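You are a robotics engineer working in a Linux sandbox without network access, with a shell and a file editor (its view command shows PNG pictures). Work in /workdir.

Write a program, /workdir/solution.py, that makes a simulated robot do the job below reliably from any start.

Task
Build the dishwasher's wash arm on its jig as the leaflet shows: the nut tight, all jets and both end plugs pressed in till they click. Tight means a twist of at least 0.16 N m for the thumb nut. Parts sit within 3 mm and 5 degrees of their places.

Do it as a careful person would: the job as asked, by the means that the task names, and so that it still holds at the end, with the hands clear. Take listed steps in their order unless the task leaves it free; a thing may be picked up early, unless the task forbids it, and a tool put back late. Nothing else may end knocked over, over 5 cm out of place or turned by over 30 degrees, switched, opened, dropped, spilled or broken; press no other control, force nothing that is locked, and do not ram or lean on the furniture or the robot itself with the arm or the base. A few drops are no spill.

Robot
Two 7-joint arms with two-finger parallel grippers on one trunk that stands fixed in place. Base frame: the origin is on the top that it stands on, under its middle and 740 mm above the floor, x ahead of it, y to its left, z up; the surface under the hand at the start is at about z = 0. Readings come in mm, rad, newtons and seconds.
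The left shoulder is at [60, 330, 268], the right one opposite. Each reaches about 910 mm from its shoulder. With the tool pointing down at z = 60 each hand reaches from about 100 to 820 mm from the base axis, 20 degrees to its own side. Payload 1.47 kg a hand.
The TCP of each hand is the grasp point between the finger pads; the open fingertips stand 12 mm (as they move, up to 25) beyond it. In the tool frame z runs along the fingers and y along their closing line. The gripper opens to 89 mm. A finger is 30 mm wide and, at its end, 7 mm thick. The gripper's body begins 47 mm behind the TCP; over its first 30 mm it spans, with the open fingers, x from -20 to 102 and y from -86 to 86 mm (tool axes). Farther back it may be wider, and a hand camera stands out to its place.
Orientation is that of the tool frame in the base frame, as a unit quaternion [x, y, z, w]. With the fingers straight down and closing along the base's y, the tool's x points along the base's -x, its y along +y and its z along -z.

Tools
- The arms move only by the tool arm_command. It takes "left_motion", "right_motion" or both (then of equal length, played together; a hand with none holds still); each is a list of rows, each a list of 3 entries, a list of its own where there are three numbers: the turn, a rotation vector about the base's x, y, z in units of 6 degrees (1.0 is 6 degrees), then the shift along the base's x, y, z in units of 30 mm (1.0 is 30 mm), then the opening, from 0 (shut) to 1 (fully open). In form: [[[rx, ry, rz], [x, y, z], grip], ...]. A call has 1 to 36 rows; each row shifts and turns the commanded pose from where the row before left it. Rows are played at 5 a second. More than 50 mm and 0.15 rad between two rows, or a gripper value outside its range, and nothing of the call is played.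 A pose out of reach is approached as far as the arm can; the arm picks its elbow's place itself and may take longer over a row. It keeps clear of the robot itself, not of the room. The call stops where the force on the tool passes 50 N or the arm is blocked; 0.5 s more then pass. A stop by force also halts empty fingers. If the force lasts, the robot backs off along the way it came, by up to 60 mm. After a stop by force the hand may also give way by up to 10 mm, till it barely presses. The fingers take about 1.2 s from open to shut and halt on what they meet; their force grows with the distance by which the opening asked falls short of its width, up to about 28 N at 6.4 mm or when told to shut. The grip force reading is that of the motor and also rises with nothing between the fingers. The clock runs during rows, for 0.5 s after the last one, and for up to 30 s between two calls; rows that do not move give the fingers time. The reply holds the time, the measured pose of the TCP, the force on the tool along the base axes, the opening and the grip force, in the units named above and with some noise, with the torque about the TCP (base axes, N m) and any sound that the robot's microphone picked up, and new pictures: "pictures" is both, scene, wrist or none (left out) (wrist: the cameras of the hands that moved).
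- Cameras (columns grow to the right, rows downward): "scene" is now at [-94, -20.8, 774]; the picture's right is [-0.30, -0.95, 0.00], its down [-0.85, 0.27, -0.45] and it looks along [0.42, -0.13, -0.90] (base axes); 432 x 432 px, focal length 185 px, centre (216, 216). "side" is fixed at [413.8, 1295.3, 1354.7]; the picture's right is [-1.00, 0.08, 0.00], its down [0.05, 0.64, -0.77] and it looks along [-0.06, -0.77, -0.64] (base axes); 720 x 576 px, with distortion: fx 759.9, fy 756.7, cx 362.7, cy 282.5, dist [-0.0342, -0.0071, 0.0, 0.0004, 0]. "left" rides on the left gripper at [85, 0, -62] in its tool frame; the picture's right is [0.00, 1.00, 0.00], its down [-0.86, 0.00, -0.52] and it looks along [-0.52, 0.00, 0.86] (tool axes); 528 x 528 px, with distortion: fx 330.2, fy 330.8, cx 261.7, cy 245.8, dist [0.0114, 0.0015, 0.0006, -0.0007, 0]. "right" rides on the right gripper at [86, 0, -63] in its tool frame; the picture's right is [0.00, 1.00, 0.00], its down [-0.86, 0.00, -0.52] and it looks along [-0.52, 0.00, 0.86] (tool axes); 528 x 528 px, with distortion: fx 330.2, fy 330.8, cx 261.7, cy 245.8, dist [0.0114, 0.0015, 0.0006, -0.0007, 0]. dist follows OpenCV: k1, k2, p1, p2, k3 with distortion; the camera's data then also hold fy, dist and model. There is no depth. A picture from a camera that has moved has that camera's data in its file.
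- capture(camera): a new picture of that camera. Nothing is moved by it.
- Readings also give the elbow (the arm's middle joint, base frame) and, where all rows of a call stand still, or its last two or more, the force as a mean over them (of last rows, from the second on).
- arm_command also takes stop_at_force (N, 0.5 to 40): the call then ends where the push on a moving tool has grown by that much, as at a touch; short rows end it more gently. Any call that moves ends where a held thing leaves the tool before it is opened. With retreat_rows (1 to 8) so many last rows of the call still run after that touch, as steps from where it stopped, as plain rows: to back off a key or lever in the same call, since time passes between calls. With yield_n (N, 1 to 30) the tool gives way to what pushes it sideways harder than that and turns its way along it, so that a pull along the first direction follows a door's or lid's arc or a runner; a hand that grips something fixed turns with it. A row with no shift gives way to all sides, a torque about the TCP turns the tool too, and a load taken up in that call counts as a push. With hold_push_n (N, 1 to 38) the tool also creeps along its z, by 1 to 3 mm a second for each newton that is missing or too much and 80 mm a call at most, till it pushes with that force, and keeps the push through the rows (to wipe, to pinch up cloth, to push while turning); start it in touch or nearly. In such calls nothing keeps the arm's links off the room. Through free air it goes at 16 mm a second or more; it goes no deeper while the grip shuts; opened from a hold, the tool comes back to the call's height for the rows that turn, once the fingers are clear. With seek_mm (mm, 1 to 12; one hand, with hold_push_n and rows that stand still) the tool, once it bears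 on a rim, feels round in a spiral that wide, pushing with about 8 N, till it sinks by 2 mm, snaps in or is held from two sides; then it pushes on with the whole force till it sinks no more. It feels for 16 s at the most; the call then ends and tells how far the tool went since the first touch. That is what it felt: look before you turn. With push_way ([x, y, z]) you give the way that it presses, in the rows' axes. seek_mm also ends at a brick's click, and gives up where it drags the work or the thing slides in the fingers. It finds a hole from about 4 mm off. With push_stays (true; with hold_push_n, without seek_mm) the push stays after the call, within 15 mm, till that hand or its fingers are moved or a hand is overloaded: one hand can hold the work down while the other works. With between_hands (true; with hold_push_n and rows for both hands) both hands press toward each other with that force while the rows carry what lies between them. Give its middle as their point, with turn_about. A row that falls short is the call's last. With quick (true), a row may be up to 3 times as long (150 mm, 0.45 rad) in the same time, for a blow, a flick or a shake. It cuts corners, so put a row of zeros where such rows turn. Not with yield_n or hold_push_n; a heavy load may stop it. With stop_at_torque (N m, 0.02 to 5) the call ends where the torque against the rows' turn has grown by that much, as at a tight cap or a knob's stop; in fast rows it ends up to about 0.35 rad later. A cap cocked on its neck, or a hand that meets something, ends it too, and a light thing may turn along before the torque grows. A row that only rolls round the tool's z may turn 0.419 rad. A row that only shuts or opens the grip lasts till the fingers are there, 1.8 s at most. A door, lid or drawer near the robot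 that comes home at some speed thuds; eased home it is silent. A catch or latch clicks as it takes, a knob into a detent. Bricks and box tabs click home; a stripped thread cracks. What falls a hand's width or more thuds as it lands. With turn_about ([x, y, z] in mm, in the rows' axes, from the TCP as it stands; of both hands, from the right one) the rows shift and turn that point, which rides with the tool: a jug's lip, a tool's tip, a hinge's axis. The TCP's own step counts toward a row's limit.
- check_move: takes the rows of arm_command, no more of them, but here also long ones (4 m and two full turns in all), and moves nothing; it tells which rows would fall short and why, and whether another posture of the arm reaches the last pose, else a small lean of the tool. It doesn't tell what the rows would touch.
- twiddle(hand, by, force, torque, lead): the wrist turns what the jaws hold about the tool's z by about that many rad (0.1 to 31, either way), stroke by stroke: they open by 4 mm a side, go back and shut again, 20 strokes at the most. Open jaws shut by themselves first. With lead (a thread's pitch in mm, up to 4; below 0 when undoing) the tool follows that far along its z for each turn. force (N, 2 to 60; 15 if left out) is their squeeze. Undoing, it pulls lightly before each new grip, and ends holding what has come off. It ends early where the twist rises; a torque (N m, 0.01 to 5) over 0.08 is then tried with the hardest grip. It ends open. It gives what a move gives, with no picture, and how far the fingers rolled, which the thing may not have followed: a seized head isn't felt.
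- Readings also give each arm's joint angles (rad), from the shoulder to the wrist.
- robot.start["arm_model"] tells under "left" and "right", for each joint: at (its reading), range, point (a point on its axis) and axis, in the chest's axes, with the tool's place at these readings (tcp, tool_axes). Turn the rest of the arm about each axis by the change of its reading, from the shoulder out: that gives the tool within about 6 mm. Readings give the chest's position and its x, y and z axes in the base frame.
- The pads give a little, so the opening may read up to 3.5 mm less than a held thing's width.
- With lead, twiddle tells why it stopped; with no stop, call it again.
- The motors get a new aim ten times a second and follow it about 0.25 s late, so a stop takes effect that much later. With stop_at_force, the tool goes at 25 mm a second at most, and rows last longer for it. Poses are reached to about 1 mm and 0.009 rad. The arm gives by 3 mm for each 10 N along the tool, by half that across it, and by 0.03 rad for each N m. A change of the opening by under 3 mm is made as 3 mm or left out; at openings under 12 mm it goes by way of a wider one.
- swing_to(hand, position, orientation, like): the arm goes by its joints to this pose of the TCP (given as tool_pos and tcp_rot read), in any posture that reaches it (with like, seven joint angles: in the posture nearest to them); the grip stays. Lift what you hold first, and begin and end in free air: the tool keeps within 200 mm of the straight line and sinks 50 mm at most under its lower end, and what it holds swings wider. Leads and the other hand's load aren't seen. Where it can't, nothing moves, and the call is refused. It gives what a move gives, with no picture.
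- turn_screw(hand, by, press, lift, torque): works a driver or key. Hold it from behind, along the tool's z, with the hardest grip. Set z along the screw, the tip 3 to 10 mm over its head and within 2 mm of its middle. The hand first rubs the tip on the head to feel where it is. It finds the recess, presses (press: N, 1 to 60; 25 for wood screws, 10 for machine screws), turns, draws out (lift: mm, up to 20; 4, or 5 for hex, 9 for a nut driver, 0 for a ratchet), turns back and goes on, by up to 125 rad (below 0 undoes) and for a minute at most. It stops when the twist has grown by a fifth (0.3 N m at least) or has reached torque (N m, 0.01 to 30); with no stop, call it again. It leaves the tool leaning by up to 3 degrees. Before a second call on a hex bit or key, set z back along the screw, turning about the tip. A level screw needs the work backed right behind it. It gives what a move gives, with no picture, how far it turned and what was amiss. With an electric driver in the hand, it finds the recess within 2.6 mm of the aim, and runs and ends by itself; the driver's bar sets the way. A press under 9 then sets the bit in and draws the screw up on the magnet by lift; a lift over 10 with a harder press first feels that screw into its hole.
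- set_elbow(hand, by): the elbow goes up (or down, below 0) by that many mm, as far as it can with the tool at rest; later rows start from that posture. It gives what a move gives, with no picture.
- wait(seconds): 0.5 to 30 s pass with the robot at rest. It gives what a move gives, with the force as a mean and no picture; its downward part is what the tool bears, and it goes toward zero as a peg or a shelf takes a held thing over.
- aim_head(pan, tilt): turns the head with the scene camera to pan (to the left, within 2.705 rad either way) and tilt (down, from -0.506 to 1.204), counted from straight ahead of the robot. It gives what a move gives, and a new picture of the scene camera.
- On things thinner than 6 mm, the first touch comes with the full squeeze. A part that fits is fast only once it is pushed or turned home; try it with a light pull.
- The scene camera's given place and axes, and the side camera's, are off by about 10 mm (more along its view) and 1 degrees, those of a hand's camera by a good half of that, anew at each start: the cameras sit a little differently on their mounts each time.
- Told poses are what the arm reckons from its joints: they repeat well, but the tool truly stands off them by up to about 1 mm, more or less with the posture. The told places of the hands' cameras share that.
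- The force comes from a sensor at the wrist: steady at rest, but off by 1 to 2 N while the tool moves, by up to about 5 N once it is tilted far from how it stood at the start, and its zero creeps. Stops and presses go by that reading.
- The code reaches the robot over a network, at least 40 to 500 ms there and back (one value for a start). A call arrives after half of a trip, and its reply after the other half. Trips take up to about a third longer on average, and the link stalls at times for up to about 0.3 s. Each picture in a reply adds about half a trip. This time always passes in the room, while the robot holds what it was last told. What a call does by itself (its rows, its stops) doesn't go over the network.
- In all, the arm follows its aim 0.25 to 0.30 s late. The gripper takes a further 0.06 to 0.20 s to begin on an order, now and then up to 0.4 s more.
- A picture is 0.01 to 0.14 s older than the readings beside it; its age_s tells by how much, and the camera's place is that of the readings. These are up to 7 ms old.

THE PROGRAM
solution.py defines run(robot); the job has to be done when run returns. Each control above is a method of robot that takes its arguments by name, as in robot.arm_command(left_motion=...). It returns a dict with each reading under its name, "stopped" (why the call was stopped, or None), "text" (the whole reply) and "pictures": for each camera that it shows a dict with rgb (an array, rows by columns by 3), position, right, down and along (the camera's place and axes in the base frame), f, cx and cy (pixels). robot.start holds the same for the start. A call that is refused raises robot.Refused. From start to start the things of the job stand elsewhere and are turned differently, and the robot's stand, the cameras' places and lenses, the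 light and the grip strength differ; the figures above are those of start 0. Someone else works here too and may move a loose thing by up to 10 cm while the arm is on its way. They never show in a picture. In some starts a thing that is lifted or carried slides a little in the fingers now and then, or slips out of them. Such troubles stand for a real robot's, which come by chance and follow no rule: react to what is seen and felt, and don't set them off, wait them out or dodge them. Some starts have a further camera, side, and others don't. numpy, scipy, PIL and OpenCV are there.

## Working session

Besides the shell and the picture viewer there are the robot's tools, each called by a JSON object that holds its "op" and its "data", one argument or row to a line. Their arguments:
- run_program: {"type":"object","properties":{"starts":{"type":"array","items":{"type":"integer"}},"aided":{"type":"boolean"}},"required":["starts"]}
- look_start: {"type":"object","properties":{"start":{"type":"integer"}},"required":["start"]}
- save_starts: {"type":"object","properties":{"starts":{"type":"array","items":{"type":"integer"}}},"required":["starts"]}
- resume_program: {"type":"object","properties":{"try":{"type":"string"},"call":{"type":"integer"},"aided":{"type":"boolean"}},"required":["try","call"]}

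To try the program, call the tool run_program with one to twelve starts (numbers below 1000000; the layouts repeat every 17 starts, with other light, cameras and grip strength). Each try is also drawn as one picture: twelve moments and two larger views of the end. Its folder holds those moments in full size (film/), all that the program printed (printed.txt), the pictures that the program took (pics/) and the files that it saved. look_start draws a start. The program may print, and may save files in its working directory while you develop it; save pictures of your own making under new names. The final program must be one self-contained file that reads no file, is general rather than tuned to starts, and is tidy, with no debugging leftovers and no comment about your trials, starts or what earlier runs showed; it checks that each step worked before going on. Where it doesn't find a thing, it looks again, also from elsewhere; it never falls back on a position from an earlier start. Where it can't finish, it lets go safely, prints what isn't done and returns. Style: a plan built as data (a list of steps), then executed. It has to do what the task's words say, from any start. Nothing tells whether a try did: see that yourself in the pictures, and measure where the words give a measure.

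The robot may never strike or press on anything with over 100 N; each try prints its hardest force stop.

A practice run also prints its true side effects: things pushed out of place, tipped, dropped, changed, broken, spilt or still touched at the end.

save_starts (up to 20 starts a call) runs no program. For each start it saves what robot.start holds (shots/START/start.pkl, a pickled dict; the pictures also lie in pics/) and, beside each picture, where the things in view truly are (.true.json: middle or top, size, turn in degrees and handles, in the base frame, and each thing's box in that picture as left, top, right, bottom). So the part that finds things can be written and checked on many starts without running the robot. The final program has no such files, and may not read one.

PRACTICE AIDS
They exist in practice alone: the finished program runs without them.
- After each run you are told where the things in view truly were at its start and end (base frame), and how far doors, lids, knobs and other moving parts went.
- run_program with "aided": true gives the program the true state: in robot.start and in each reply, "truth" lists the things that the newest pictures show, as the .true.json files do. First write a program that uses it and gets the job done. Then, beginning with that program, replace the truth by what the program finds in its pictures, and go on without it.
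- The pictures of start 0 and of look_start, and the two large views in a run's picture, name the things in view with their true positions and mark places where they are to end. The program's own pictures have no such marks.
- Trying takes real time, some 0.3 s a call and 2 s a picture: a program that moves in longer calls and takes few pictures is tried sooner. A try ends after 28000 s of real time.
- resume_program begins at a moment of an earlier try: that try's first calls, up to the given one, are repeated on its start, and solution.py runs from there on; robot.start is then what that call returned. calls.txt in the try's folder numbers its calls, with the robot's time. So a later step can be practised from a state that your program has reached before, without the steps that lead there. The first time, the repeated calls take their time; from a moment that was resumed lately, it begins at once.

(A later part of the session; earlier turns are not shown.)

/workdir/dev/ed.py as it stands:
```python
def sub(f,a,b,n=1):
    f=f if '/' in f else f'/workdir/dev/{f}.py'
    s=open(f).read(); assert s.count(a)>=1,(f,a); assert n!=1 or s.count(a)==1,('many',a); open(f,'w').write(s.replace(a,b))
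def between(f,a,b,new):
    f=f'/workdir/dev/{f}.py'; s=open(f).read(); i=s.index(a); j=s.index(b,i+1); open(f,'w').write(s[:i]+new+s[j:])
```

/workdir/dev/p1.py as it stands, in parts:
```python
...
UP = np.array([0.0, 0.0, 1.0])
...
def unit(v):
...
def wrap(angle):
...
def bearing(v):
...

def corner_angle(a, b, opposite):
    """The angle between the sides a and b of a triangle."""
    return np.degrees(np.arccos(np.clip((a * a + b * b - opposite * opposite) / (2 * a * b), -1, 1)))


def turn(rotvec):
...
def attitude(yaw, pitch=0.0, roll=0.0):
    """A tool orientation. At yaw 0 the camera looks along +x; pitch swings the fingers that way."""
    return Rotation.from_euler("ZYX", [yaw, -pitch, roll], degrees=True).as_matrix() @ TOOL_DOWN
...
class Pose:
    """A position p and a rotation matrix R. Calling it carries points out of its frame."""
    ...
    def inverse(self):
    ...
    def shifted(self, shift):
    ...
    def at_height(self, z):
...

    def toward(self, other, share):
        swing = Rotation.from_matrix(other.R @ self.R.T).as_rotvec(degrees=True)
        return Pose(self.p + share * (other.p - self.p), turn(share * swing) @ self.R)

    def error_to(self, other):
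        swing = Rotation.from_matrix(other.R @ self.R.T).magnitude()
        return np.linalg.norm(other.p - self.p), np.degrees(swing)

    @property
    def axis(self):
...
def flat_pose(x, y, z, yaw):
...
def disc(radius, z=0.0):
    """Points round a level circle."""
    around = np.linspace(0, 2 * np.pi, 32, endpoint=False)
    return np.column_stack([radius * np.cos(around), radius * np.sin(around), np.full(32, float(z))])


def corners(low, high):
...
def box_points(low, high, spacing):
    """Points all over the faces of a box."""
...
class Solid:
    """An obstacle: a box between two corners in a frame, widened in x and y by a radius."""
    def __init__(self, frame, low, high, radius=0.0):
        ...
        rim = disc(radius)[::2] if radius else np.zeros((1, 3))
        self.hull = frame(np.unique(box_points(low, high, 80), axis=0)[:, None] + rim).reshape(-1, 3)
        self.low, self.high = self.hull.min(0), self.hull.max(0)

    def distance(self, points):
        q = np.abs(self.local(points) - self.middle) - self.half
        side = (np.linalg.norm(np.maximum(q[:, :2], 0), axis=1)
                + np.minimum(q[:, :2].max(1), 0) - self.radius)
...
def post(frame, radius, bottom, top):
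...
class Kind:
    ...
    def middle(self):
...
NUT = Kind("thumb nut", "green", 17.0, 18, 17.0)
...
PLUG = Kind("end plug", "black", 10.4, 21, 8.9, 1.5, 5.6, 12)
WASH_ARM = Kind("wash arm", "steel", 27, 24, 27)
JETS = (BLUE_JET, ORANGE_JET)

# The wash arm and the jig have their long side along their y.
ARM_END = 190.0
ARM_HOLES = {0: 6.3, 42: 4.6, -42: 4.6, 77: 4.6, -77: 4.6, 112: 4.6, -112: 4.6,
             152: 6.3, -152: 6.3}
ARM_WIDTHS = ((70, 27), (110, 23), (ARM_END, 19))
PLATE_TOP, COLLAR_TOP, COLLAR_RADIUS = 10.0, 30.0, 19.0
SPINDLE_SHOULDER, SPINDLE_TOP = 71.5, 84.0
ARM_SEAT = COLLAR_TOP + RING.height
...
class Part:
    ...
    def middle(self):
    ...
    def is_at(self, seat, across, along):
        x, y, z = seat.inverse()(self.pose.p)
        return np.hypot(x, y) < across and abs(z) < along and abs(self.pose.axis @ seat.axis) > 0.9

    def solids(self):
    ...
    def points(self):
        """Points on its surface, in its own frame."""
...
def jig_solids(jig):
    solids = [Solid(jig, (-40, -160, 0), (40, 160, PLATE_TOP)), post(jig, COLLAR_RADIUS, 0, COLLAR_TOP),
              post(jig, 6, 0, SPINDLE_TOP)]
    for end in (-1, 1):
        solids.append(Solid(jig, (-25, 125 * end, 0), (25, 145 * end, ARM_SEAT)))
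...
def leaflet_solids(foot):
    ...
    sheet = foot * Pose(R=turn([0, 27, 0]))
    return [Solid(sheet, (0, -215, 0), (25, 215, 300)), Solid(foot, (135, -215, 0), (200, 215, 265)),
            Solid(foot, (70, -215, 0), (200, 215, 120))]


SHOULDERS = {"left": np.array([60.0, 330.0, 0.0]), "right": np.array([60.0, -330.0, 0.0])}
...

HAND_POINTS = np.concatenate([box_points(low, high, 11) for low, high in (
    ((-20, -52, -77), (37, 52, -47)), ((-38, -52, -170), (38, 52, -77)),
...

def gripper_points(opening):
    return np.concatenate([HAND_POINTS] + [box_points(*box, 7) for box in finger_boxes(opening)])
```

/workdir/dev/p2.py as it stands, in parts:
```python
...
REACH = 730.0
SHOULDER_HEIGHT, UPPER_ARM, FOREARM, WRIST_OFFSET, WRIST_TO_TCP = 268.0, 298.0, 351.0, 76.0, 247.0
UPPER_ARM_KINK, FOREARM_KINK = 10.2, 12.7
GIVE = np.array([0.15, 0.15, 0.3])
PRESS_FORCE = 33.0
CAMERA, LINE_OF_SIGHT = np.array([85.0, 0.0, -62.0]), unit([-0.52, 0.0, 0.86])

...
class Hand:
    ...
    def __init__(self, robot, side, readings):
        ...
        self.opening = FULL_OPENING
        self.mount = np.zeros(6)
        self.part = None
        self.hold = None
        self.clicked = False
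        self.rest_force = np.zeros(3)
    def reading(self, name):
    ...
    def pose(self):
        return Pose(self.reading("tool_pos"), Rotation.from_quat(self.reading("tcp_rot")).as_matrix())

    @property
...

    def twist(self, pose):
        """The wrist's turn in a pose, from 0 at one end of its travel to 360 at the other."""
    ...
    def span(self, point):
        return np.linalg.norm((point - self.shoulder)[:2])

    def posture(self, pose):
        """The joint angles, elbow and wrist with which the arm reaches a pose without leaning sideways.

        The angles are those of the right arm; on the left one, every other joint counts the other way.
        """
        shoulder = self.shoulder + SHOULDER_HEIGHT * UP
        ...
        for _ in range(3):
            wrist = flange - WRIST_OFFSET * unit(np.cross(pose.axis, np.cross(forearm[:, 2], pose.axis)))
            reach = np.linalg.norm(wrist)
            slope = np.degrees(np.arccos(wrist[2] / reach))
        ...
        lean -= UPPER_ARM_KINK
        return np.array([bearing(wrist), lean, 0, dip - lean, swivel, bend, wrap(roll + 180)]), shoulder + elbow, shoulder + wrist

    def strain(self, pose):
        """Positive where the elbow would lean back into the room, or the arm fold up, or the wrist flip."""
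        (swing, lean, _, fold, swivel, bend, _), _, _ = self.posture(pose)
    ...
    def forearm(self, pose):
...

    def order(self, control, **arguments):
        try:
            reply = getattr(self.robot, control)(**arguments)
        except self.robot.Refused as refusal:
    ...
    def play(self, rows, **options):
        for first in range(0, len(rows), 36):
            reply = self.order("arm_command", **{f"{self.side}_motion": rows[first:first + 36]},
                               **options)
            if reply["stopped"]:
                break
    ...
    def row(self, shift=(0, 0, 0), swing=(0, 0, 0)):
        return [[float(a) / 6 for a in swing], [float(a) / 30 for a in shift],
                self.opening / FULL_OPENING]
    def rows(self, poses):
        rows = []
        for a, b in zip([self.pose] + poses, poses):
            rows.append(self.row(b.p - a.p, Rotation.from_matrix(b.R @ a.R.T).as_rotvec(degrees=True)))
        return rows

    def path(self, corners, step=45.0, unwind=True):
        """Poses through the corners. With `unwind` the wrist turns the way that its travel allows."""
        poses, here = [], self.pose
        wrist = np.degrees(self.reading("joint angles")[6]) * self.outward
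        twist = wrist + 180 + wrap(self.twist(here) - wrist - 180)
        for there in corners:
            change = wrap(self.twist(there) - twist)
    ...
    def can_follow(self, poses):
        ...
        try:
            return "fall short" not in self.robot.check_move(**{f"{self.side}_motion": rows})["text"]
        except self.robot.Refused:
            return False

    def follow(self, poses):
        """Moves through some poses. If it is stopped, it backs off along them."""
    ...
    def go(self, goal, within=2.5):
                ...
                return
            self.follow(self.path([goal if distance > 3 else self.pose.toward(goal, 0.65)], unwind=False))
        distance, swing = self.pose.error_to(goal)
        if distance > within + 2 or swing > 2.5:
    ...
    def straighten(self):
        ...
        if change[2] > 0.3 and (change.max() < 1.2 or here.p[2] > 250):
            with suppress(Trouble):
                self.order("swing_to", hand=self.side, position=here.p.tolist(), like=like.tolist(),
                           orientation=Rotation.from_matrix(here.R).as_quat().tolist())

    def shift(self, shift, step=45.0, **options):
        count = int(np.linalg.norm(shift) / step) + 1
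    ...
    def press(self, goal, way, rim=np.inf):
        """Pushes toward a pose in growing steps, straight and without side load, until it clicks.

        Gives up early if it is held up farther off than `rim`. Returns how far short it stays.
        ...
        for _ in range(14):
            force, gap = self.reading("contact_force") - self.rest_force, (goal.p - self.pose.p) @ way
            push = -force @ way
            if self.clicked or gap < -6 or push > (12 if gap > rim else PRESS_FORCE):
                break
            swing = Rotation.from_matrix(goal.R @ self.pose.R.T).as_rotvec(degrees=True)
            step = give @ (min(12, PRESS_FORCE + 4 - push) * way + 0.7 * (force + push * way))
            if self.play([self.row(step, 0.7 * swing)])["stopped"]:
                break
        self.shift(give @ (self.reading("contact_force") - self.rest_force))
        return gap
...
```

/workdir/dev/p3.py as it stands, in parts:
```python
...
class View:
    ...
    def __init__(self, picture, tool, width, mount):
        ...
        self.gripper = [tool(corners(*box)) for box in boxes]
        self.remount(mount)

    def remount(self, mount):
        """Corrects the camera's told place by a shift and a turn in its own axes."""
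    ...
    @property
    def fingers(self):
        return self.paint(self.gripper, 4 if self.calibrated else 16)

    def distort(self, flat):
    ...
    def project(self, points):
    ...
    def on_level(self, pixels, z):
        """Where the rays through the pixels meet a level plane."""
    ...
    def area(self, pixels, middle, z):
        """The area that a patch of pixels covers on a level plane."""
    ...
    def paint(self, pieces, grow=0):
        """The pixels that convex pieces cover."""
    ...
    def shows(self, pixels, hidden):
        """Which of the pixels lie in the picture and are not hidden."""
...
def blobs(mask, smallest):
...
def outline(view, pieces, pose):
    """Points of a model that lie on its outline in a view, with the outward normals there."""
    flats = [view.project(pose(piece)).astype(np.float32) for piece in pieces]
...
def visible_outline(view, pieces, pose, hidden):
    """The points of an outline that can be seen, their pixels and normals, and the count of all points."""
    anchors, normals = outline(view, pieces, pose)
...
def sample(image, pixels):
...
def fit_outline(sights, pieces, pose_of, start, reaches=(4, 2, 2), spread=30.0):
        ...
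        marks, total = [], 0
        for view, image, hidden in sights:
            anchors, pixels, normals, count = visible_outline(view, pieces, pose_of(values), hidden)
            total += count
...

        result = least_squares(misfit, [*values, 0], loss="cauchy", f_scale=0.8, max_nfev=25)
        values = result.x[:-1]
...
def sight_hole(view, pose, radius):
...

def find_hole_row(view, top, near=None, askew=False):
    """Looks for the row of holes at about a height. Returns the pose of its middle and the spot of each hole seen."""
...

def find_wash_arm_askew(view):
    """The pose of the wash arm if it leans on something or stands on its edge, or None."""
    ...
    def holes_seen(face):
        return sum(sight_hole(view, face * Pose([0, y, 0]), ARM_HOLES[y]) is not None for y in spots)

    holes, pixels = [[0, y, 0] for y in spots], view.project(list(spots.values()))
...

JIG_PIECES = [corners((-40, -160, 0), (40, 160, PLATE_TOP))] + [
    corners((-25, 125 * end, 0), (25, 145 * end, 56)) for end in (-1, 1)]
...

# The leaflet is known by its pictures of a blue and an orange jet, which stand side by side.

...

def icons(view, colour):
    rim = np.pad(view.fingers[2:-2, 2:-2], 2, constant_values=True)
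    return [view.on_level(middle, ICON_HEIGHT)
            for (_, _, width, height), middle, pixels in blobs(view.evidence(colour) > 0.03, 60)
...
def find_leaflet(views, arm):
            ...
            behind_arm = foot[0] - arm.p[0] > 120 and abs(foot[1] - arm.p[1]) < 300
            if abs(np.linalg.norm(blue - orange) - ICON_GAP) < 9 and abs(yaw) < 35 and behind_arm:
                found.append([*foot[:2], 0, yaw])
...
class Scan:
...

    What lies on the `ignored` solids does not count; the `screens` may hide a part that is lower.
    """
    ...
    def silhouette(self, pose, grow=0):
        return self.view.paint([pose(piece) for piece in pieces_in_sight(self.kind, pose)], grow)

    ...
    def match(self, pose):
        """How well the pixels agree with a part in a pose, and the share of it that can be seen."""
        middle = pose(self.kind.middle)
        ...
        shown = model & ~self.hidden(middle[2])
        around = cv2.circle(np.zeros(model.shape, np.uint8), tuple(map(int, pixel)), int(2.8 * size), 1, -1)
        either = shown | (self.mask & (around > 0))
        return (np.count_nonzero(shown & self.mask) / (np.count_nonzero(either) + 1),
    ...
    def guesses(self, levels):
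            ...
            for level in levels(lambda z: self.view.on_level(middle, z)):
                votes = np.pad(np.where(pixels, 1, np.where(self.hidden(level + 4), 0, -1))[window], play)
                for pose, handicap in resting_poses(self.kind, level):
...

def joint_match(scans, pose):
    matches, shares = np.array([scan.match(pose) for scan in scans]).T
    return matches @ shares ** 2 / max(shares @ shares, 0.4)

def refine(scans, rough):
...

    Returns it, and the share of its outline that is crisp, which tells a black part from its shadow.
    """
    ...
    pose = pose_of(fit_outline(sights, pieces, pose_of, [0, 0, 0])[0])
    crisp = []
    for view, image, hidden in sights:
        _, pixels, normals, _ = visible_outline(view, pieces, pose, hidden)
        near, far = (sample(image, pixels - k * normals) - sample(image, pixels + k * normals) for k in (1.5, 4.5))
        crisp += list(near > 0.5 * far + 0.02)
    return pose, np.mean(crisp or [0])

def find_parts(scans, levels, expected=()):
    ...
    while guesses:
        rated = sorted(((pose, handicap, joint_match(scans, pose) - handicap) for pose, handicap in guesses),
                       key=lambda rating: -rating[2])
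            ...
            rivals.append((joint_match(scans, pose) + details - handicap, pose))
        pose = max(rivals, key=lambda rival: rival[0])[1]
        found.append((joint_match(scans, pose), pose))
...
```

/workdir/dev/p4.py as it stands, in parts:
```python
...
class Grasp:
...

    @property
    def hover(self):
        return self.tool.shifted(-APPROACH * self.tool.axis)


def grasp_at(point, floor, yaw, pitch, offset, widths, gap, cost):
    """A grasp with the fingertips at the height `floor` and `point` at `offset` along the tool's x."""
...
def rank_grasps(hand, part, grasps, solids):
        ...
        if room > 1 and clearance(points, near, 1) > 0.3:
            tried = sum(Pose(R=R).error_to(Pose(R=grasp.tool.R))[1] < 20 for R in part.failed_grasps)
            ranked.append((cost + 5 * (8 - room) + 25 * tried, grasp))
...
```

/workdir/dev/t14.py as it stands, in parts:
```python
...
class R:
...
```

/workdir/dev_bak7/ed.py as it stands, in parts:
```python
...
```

```bash
cd /workdir && mkdir -p old && cp dev/p[1-4].py old/ && python3 - <<'E'
exec(open('/workdir/dev/ed.py').read())
sub('p1','''    return np.degrees(np.arccos(np.clip((a * a + b * b - opposite * opposite) / (2 * a * b), -1, 1)))
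''','''    cosine = (a * a + b * b - opposite * opposite) / (2 * a * b)
    return np.degrees(np.arccos(np.clip(cosine, -1, 1)))
''')
sub('p1','''    """A tool orientation. At yaw 0 the camera looks along +x; pitch swings the fingers that way."""''',
 '''    """A tool orientation. At yaw 0 the camera looks along +x; pitch swings the fingers there."""''')
sub('p1','''def corner_angle(''','''def level_distance(a, b):
    return np.linalg.norm((a - b)[:2])


def corner_angle(''')
sub('p1','''    def error_to(self, other):
''','''    def error_to(self, other):
        """The distance and the angle to another pose."""
''')
sub('p1','''    return np.column_stack([radius * np.cos(around), radius * np.sin(around), np.full(32, float(z))])
''','''    return np.array([radius * np.cos(around), radius * np.sin(around), np.full(32, z)]).T


def level_grid(middle, half, step):
    """A square of points round a point, at its height."""
    ticks = np.arange(-half, half + 1, step)
    return np.stack(np.meshgrid(middle[0] + ticks, middle[1] + ticks, [middle[2]]), -1)[:, :, 0]
''')
sub('p1','''        self.hull = frame(np.unique(box_points(low, high, 80), axis=0)[:, None] + rim).reshape(-1, 3)
''','''        box = np.unique(box_points(low, high, 80), axis=0)
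        self.hull = frame(box[:, None] + rim).reshape(-1, 3)
''')
sub('p1','''    def distance(self, points):
''','''    def distance(self, points):
        """The distance of each point from it, below zero inside."""
''')
sub('p1','''# The wash arm and the jig have their long side along their y.
''','''# The wash arm and the jig have their long side along their y.
# ARM_HOLES gives each hole's radius by its y, and ARM_WIDTHS the half width out to a y.
''')
sub('p1','failed_grasps','tried_grasps')
sub('p1','''        x, y, z = seat.inverse()(self.pose.p)
        return np.hypot(x, y) < across and abs(z) < along and abs(self.pose.axis @ seat.axis) > 0.9
''','''        """Whether it is on a seat, within some distances across and along the seat's axis."""
        x, y, z = seat.inverse()(self.pose.p)
        return np.hypot(x, y) < across and abs(z) < along and abs(self.pose.axis @ seat.axis) > 0.9
''')
sub('p1','''    solids = [Solid(jig, (-40, -160, 0), (40, 160, PLATE_TOP)), post(jig, COLLAR_RADIUS, 0, COLLAR_TOP),
              post(jig, 6, 0, SPINDLE_TOP)]
''','''    """The jig's plate, collar, spindle and two cradles."""
    solids = [Solid(jig, *PLATE), post(jig, COLLAR_RADIUS, 0, COLLAR_TOP),
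              post(jig, 6, 0, SPINDLE_TOP)]
''')
sub('p1','''SPINDLE_SHOULDER, SPINDLE_TOP =''','''PLATE = ((-40, -160, 0), (40, 160, PLATE_TOP))
SPINDLE_SHOULDER, SPINDLE_TOP =''')
sub('p1','''    return [Solid(sheet, (0, -215, 0), (25, 215, 300)), Solid(foot, (135, -215, 0), (200, 215, 265)),
            Solid(foot, (70, -215, 0), (200, 215, 120))]
''','''    return [Solid(sheet, (0, -215, 0), (25, 215, 300)),
            Solid(foot, (135, -215, 0), (200, 215, 265)),
            Solid(foot, (70, -215, 0), (200, 215, 120))]
''')
between('p1','HAND_POINTS = np','def gripper_points','''PALM = ((-20, -52, -77), (37, 52, -47))
HAND_BOXES = (PALM, ((-38, -52, -170), (38, 52, -77)), ((-58, -25, -115), (-38, 25, -78)),
              ((70, -15, -75), (104, 15, -55)), ((38, -16, -125), (70, 16, -75)),
              ((70, -15, -102), (116, 15, -75)), ((-48, -48, -300), (48, 48, -170)))
HAND_POINTS = np.concatenate([box_points(*box, 11) for box in HAND_BOXES])


''')
sub('p1','''PALM = ((-20, -52, -77), (37, 52, -47))
HAND_BOXES = (PALM, ((-38, -52, -170), (38, 52, -77)), ((-58, -25, -115), (-38, 25, -78)),
              ((70, -15, -75), (104, 15, -55)), ((38, -16, -125), (70, 16, -75)),
              ((70, -15, -102), (116, 15, -75)), ((-48, -48, -300), (48, 48, -170)))
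''','''HAND_BOXES = (((-20, -52, -77), (37, 52, -47)), ((-38, -52, -170), (38, 52, -77)),
              ((-58, -25, -115), (-38, 25, -78)), ((70, -15, -75), (104, 15, -55)),
              ((38, -16, -125), (70, 16, -75)), ((70, -15, -102), (116, 15, -75)),
              ((-48, -48, -300), (48, 48, -170)))
''')
sub('p1','''def gripper_points(opening):
''','''def gripper_points(opening):
    """Points on the fingers, the hand, its camera and the wrist, in the tool frame."""
''')

sub('p2','''SHOULDER_HEIGHT, UPPER_ARM, FOREARM, WRIST_OFFSET, WRIST_TO_TCP = 268.0, 298.0, 351.0, 76.0, 247.0
''','''SHOULDER_HEIGHT, UPPER_ARM, FOREARM = 268.0, 298.0, 351.0
WRIST_OFFSET, WRIST_TO_TCP = 76.0, 247.0
''')
sub('p2','''GIVE = np.array([0.15, 0.15, 0.3])
PRESS_FORCE = 33.0
''','''GIVE = np.array([0.15, 0.15, 0.3])  # mm for each newton, along the tool's axes
PRESS_FORCE = 33.0
ROW_SHIFT, ROW_TURN, MOST_ROWS = 30, 6, 36
''')
sub('p2','''        self.mount = np.zeros(6)
        self.part = None
        self.hold = None
''','''        self.mount = np.zeros(6)  # how the camera sits off its told place
        self.part, self.hold = None, None  # what is held, and its pose in the tool frame
''')
sub('p2','''        return Pose(self.reading("tool_pos"), Rotation.from_quat(self.reading("tcp_rot")).as_matrix())
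''','''        rotation = Rotation.from_quat(self.reading("tcp_rot"))
        return Pose(self.reading("tool_pos"), rotation.as_matrix())
''')
sub('p2','np.linalg.norm((point - self.shoulder)[:2])','level_distance(point, self.shoulder)')
sub('p2','''        """The joint angles, elbow and wrist with which the arm reaches a pose without leaning sideways.

        The angles are those of the right arm; on the left one, every other joint counts the other way.
''','''        """The joint angles, elbow and wrist with which the arm reaches a pose, its plane upright.

        The angles are those of the right arm; on the left, every other joint counts the other way.
''')
sub('p2','''            wrist = flange - WRIST_OFFSET * unit(np.cross(pose.axis, np.cross(forearm[:, 2], pose.axis)))
''','''            offset = unit(np.cross(pose.axis, np.cross(forearm[:, 2], pose.axis)))
            wrist = flange - WRIST_OFFSET * offset
''')
sub('p2','''        return np.array([bearing(wrist), lean, 0, dip - lean, swivel, bend, wrap(roll + 180)]), shoulder + elbow, shoulder + wrist
''','''        joints = np.array([bearing(wrist), lean, 0, dip - lean, swivel, bend, wrap(roll + 180)])
        return joints, shoulder + elbow, shoulder + wrist
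''')
sub('p2','"""Positive where the elbow would lean back into the room, or the arm fold up, or the wrist flip."""','"""Positive where the elbow would lean far back, the arm fold up or the wrist flip."""')
sub('p2','''    def order(self, control, **arguments):
''','''    def order(self, control, **arguments):
        """Calls a control of the robot and notes its readings, a click and a slip."""
''')
sub('p2','''        for first in range(0, len(rows), 36):
            reply = self.order("arm_command", **{f"{self.side}_motion": rows[first:first + 36]},
                               **options)
''','''        for first in range(0, len(rows), MOST_ROWS):
            motion = {f"{self.side}_motion": rows[first:first + MOST_ROWS]}
            reply = self.order("arm_command", **motion, **options)
''')
sub('p2','''        return [[float(a) / 6 for a in swing], [float(a) / 30 for a in shift],''','''        return [[float(a) / ROW_TURN for a in swing], [float(a) / ROW_SHIFT for a in shift],''')
sub('p2','''        rows = []
        for a, b in zip([self.pose] + poses, poses):
            rows.append(self.row(b.p - a.p, Rotation.from_matrix(b.R @ a.R.T).as_rotvec(degrees=True)))
        return rows

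    def path(self, corners, step=45.0, unwind=True):
        """Poses through the corners. With `unwind` the wrist turns the way that its travel allows."""
''','''        return [self.row(b.p - a.p, a.swing_to(b)) for a, b in zip([self.pose] + poses, poses)]

    def path(self, stations, step=45.0, unwind=True):
        """Poses through the stations. With `unwind` the wrist turns the way its travel allows."""
''')
sub('p2','for there in corners:','for there in stations:')
sub('p1','''    def toward(self, other, share):
        swing = Rotation.from_matrix(other.R @ self.R.T).as_rotvec(degrees=True)
        return Pose(self.p + share * (other.p - self.p), turn(share * swing) @ self.R)
''','''    def swing_to(self, other):
        return Rotation.from_matrix(other.R @ self.R.T).as_rotvec(degrees=True)

    def toward(self, other, share):
        swing = turn(share * self.swing_to(other))
        return Pose(self.p + share * (other.p - self.p), swing @ self.R)
''')
sub('p1','''        swing = Rotation.from_matrix(other.R @ self.R.T).magnitude()
        return np.linalg.norm(other.p - self.p), np.degrees(swing)
''','''        return np.linalg.norm(other.p - self.p), np.linalg.norm(self.swing_to(other))
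''')
sub('p2','''        try:
            return "fall short" not in self.robot.check_move(**{f"{self.side}_motion": rows})["text"]
        except self.robot.Refused:
            return False
''','''        try:
            reply = self.robot.check_move(**{f"{self.side}_motion": rows})
        except self.robot.Refused:
            return False
        return "fall short" not in reply["text"]
''')
sub('p2','''            self.follow(self.path([goal if distance > 3 else self.pose.toward(goal, 0.65)], unwind=False))
''','''            aim = goal if distance > 3 else self.pose.toward(goal, 0.65)
            self.follow(self.path([aim], unwind=False))
''')
sub('p2','''            with suppress(Trouble):
                self.order("swing_to", hand=self.side, position=here.p.tolist(), like=like.tolist(),
                           orientation=Rotation.from_matrix(here.R).as_quat().tolist())
''','''            with suppress(Trouble):
                self.order("swing_to", hand=self.side, position=here.p.tolist(),
                           orientation=Rotation.from_matrix(here.R).as_quat().tolist(),
                           like=like.tolist())
''')
sub('p2','''        """Pushes toward a pose in growing steps, straight and without side load, until it clicks.
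''','''        """Pushes toward a pose ever harder, straight and without side load, until it clicks.
''')
sub('p2','''            force, gap = self.reading("contact_force") - self.rest_force, (goal.p - self.pose.p) @ way
            push = -force @ way
''','''            force, gap = self.load, (goal.p - self.pose.p) @ way
            push = -force @ way
''')
sub('p2','''            swing = Rotation.from_matrix(goal.R @ self.pose.R.T).as_rotvec(degrees=True)
''','')
sub('p2','self.row(step, 0.7 * swing)','self.row(step, 0.7 * self.pose.swing_to(goal))')
sub('p2','''give @ (self.reading("contact_force") - self.rest_force))''','give @ self.load)')
sub('p2','''    def twist(self, pose):''','''    @property
    def load(self):
        """The force that has come onto the tool since it was last in free air."""
        return self.reading("contact_force") - self.rest_force

    def twist(self, pose):''')
E
for f in dev/p[12].py; do awk -v f=$f 'length>100{print f":"NR":"length": "$0}' $f; done
```

```text
(no output)
```

```bash
cd /workdir && python3 - <<'E'
exec(open('/workdir/dev/ed.py').read())
P='p3'
sub(P,'''        self.remount(mount)

    def remount''','''        self.remount(mount)

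    def remount''')
sub(P,'''    def fingers(self):
''','''    def fingers(self):
        """The pixels that the hand itself covers."""
''')
sub(P,'''    """Points of a model that lie on its outline in a view, with the outward normals there."""''','''    """Points of a model that lie on its outline in a view, with the outward normals there."""''')
sub(P,'''    """The points of an outline that can be seen, their pixels and normals, and the count of all points."""''','''    """The points of an outline that can be seen, their pixels and normals, and the full count."""''')
between(P,'''            anchors, pixels, normals, count = visible''','''        result = least_squares(misfit, [*values, 0]''','''            pose = pose_of(values)
            anchors, pixels, normals, count = visible_outline(view, pieces, pose, hidden)
            total += count
            if len(anchors) >= 6:
                marks.append((view, anchors, normals, steepest_fall(image, pixels, normals, reach)))
        if not marks:
            return values, 0.0

        def misfit(x):
            trial, blur = pose_of(x[:-1]), x[-1]
            gaps = [((view.project(trial(anchors)) - edges) * normals).sum(1) + blur
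                    for view, anchors, normals, edges in marks]
            return np.concatenate(gaps + [x[:-1] / spread, x[-1:]])

''')
between(P,'def find_hole_row','def find_wash_arm_askew','''def dark_spots(view, top, least_area, least_fill):
    """The places at a height of the dark patches that may be holes, in the order of their y."""
    dark = (view.light < 0.55 * view.ground) & ~view.fingers
    spots = [view.on_level(middle, top) for (_, _, width, height), middle, pixels in blobs(dark, 15)
             if least_area < view.area(pixels, middle, top) < 230
             and pixels.sum() > least_fill * width * height]
    return np.reshape(sorted(spots, key=lambda spot: spot[1]), (-1, 3))


def find_hole_row(view, top, near=None, askew=False):
    """Looks for the row of holes at about a height.

    Returns the pose of its middle and the spot of each hole seen. A row that is `askew` may
    look stretched and warped.
    """
    if askew:
        spots, stretch, warps = dark_spots(view, top, 15, 0.35), 0.25, np.linspace(-0.2, 0.2, 9)
    else:
        spots, stretch, warps = dark_spots(view, top, 30, 0.55), 0.06, [0]
        stretch *= 1 if view.calibrated else 3
    ys = np.array(sorted(ARM_HOLES))
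    row, seen, best = None, {}, 3.4 if near else 6.0
    for (a, b), (first, last) in itertools.product(itertools.combinations(spots, 2),
                                                   itertools.combinations(ys, 2)):
        misfit = abs(np.linalg.norm(b - a) / (last - first) - 1)
        shares = (ys - first) / (last - first)
        for warp in warps if last - first >= 100 and misfit < stretch else ():
            holes = a + np.outer(shares * (1 + warp) / (1 + warp * shares), b - a)
            gaps = np.linalg.norm(holes[:, None] - spots, axis=2)
            score = np.maximum(1 - (gaps.min(1) / 4) ** 2, 0).sum() - misfit
            stray = level_distance(holes[4], near.p) if near else 0
            if score > best and stray < (20 if view.calibrated else 30):
                sign = -1 if near and near.R[:, 1] @ (b - a) < 0 else 1
                row, best = flat_pose(*holes[4], bearing(sign * (b - a)) - 90), score
                seen = {sign * y: spots[gap.argmin()] for y, gap in zip(ys, gaps) if gap.min() < 4}
    return row, seen


def find_wash_arm(view, level, near=None):
    """The pose of the wash arm if it lies flat at a level, and the pixel of each hole seen."""
    row, spots = find_hole_row(view, level + WASH_ARM.height, near)
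    middles = {y: sight_hole(view, Pose(spot), ARM_HOLES[y]) for y, spot in spots.items()}
    seen = {y: view.project(middle) for y, middle in middles.items() if middle is not None}
    return (row.at_height(level), seen) if len(seen) >= 3 else (None, {})


''')
sub(P,'''        return sum(sight_hole(view, face * Pose([0, y, 0]), ARM_HOLES[y]) is not None for y in spots)
''','''        middles = [sight_hole(view, face * Pose([0, y, 0]), ARM_HOLES[y]) for y in spots]
        return sum(middle is not None for middle in middles)
''')
between(P,'JIG_PIECES = [','# The leaflet is known','''COLLAR_FACE = np.concatenate([disc(COLLAR_RADIUS, z) for z in (COLLAR_TOP - 0.5, COLLAR_TOP)])
SPINDLE = np.concatenate([disc(7, z) for z in (COLLAR_TOP, SPINDLE_TOP)])


def find_plate(views, around):
    """The rough pose of the jig's plate from several views of the place round a point, or None."""
    grid, offsets = level_grid([*around[:2], PLATE_TOP], 400, 2.0), level_grid([0, 0, 0], 180, 2.0)
    votes, count = np.zeros((2, *grid.shape[:2]), np.float32)
    for view in views:
        pixels = view.project(grid.reshape(-1, 3))
        seen = view.shows(pixels, view.fingers).reshape(votes.shape)
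        light = sample(view.light, pixels).reshape(votes.shape)
        votes += seen * np.where(light < 0.42, 1, -1)
        count += seen
    votes /= np.maximum(count, 1)
    found = []
    for yaw in range(-90, 90, 3):
        x, y, _ = np.abs(np.moveaxis(offsets @ turn(yaw * UP), 2, 0))
        plate = (x < 40) & (y < 160) & (np.hypot(x, y) > 28)
        border = (x < 54) & (y < 174) & ((x > 44) | (y > 164))
        scores = cv2.filter2D(votes, -1, np.float32(plate / plate.sum() - border / 5000))
        _, score, _, (column, row) = cv2.minMaxLoc(scores)
        found.append((score, flat_pose(*grid[row, column, :2], 0, yaw)))
    score, pose = max(found, key=lambda pair: pair[0])
    return pose if score >= 0.9 else None


def find_jig(views, around):
    """The jig's pose, with its direction from the plate and its place from the collar, or None."""
    rough = find_plate(views, around)
    if rough is None:
        return None

    def plate_pose(x):
        return rough * flat_pose(x[0], x[1], 0, x[2])

    sights = [(view, -view.light, view.fingers) for view in views]
    jig = plate_pose(fit_outline(sights, [corners(*PLATE)], plate_pose, [0, 0, 0], (8, 4, 2))[0])
    sights = [(view, view.light, view.fingers | view.paint([jig(SPINDLE)], 1)) for view in views]
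    moved, agreement = fit_outline(sights, [COLLAR_FACE], lambda x: jig * Pose(x), [0, 0, 0])
    return jig * Pose(moved) if agreement > 0.3 else None


''')
sub(P,'''def icons(view, colour):
''','''def icons(view, colour):
    """The places of the whole patches of a colour that have the size of a jet's picture."""
''')
sub(P,'''            if abs(np.linalg.norm(blue - orange) - ICON_GAP) < 9 and abs(yaw) < 35 and behind_arm:''','''            if abs(np.linalg.norm(blue - orange) - ICON_GAP) < 9 and abs(yaw) < 35 and behind_arm:''')
sub(P,'''    What lies on the `ignored` solids does not count; the `screens` may hide a part that is lower.''','''    What lies on the `ignored` solids does not count; the `screens` may hide a lower part.''')
sub(P,'''        return self.view.paint([pose(piece) for piece in pieces_in_sight(self.kind, pose)], grow)''','''        return self.view.paint([pose(piece) for piece in pieces_in_sight(self.kind, pose)], grow)''')
sub(P,'''"""How well the pixels agree with a part in a pose, and the share of it that can be seen."""''','''"""How well the pixels agree with a part in a pose, and the share of it that is in sight."""'''.replace('that is in sight','in sight'))
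sub(P,'''        around = cv2.circle(np.zeros(model.shape, np.uint8), tuple(map(int, pixel)), int(2.8 * size), 1, -1)
''','''        around = np.zeros(model.shape, np.uint8)
        cv2.circle(around, tuple(map(int, pixel)), int(2.8 * size), 1, -1)
''')
between(P,'''                votes = np.pad(np.where(pixels, 1''','def joint_match','''                votes = np.where(pixels, 1, np.where(self.hidden(level + 4), 0, -1))
                votes = np.float32(np.pad(votes[window], play))
                for pose, handicap in resting_poses(self.kind, level):
                    model = self.silhouette(self.placed(pose, middle))[window]
                    scores = cv2.matchTemplate(votes, np.float32(model), cv2.TM_CCORR)
                    best = middle + cv2.minMaxLoc(scores)[3] - play
                    trials.append((self.placed(pose, best), handicap))
            trials.sort(key=lambda trial: -self.match(trial[0])[0])
            yield from best_of_each_stance(trials, 3)

    def placed(self, pose, pixel):
        """A pose, slid on its level until the part's middle shows at a pixel."""
        middle = pose(self.kind.middle)
        return pose.shifted(self.view.on_level(pixel, middle[2]) - middle)

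    def marking(self, pose):
        """Between -1 and 1: whether the face in sight looks right; 0 if that cannot be told.

        A jet has a dark nozzle on top, and the nut has a steel boss underneath.
        """
        view, top = self.view, pose * Pose(self.kind.height * UP)
        facing = unit(view.camera.p - top.p) @ pose.axis
        if self.match(pose)[1] < 0.7:
            return 0.0
        if self.kind in JETS and facing > 0.4:
            inner, outer, around = (sample(view.light, view.project(top(disc(radius))))
                                    for radius in (0.5, 1.2, 3.3))
            return np.clip(10 * (0.87 - min(*inner, *outer) / np.percentile(around, 15)), -1, 1)
        if self.kind is NUT and abs(facing) > 0.3:
            face = top if facing > 0 else pose
            return np.mean(np.sign(facing * sample(self.image, view.project(face(disc(7))))))
        return 0.0


''')
sub(P,'''def joint_match(scans, pose):
''','''def joint_match(scans, pose):
    """The match of a pose over several scans, each weighted by how much of the part it shows."""
''')
sub(P,'''    Returns it, and the share of its outline that is crisp, which tells a black part from its shadow.''','''    Returns it, and a bonus for the details that bear it out: its markings, or for a black part
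    a crisp outline, which a shadow does not have.''')
sub(P,'''    crisp = []
    for view, image, hidden in sights:''','''    if kind is not PLUG:
        return pose, 0.15 * np.mean([scan.marking(pose) for scan in scans])
    crisp = []
    for view, image, hidden in sights:''')
sub(P,'''        near, far = (sample(image, pixels - k * normals) - sample(image, pixels + k * normals) for k in (1.5, 4.5))
''','''        near, far = (sample(image, pixels - k * normals) - sample(image, pixels + k * normals)
                     for k in (1.5, 4.5))
''')
sub(P,'return pose, np.mean(crisp or [0])','return pose, 0.6 * np.mean(crisp or [0])')
between(P,'''        rated = sorted(((pose, handicap''','''        pose = max(rivals''','''        rated = [(pose, handicap, joint_match(scans, pose) - handicap) for pose, handicap in guesses]
        rated.sort(key=lambda rating: -rating[2])
        leader, _, best = rated[0]
        if best < 0.5:
            break
        close = [(pose, handicap) for pose, handicap, score in rated
                 if score > best - 0.25 and np.linalg.norm(pose.p - leader.p) < 30]
        close.sort(key=lambda guess: guess[0] not in expected)
        rivals = []
        for rough, handicap in best_of_each_stance(close, 3):
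            pose, bonus = refine(scans, rough)
            rivals.append((joint_match(scans, pose) + bonus - handicap, pose))
''')
sub(P,'''        rated = [(pose, handicap, joint_match(scans, pose) - handicap) for pose, handicap in guesses]
''','''        rated = [(pose, handicap, joint_match(scans, pose) - handicap)
                 for pose, handicap in guesses]
''')
E
for f in dev/p3.py; do awk -v f=$f 'length>100{print f":"NR":"length": "$0}' $f; done; tail -c 200 dev/p3.py | od -c | tail -3
```

```text
0000260   l   a   m   b   d   a       p   a   i   r   :       -   p   a
0000300   i   r   [   0   ]   )  \n  \n
0000310
```

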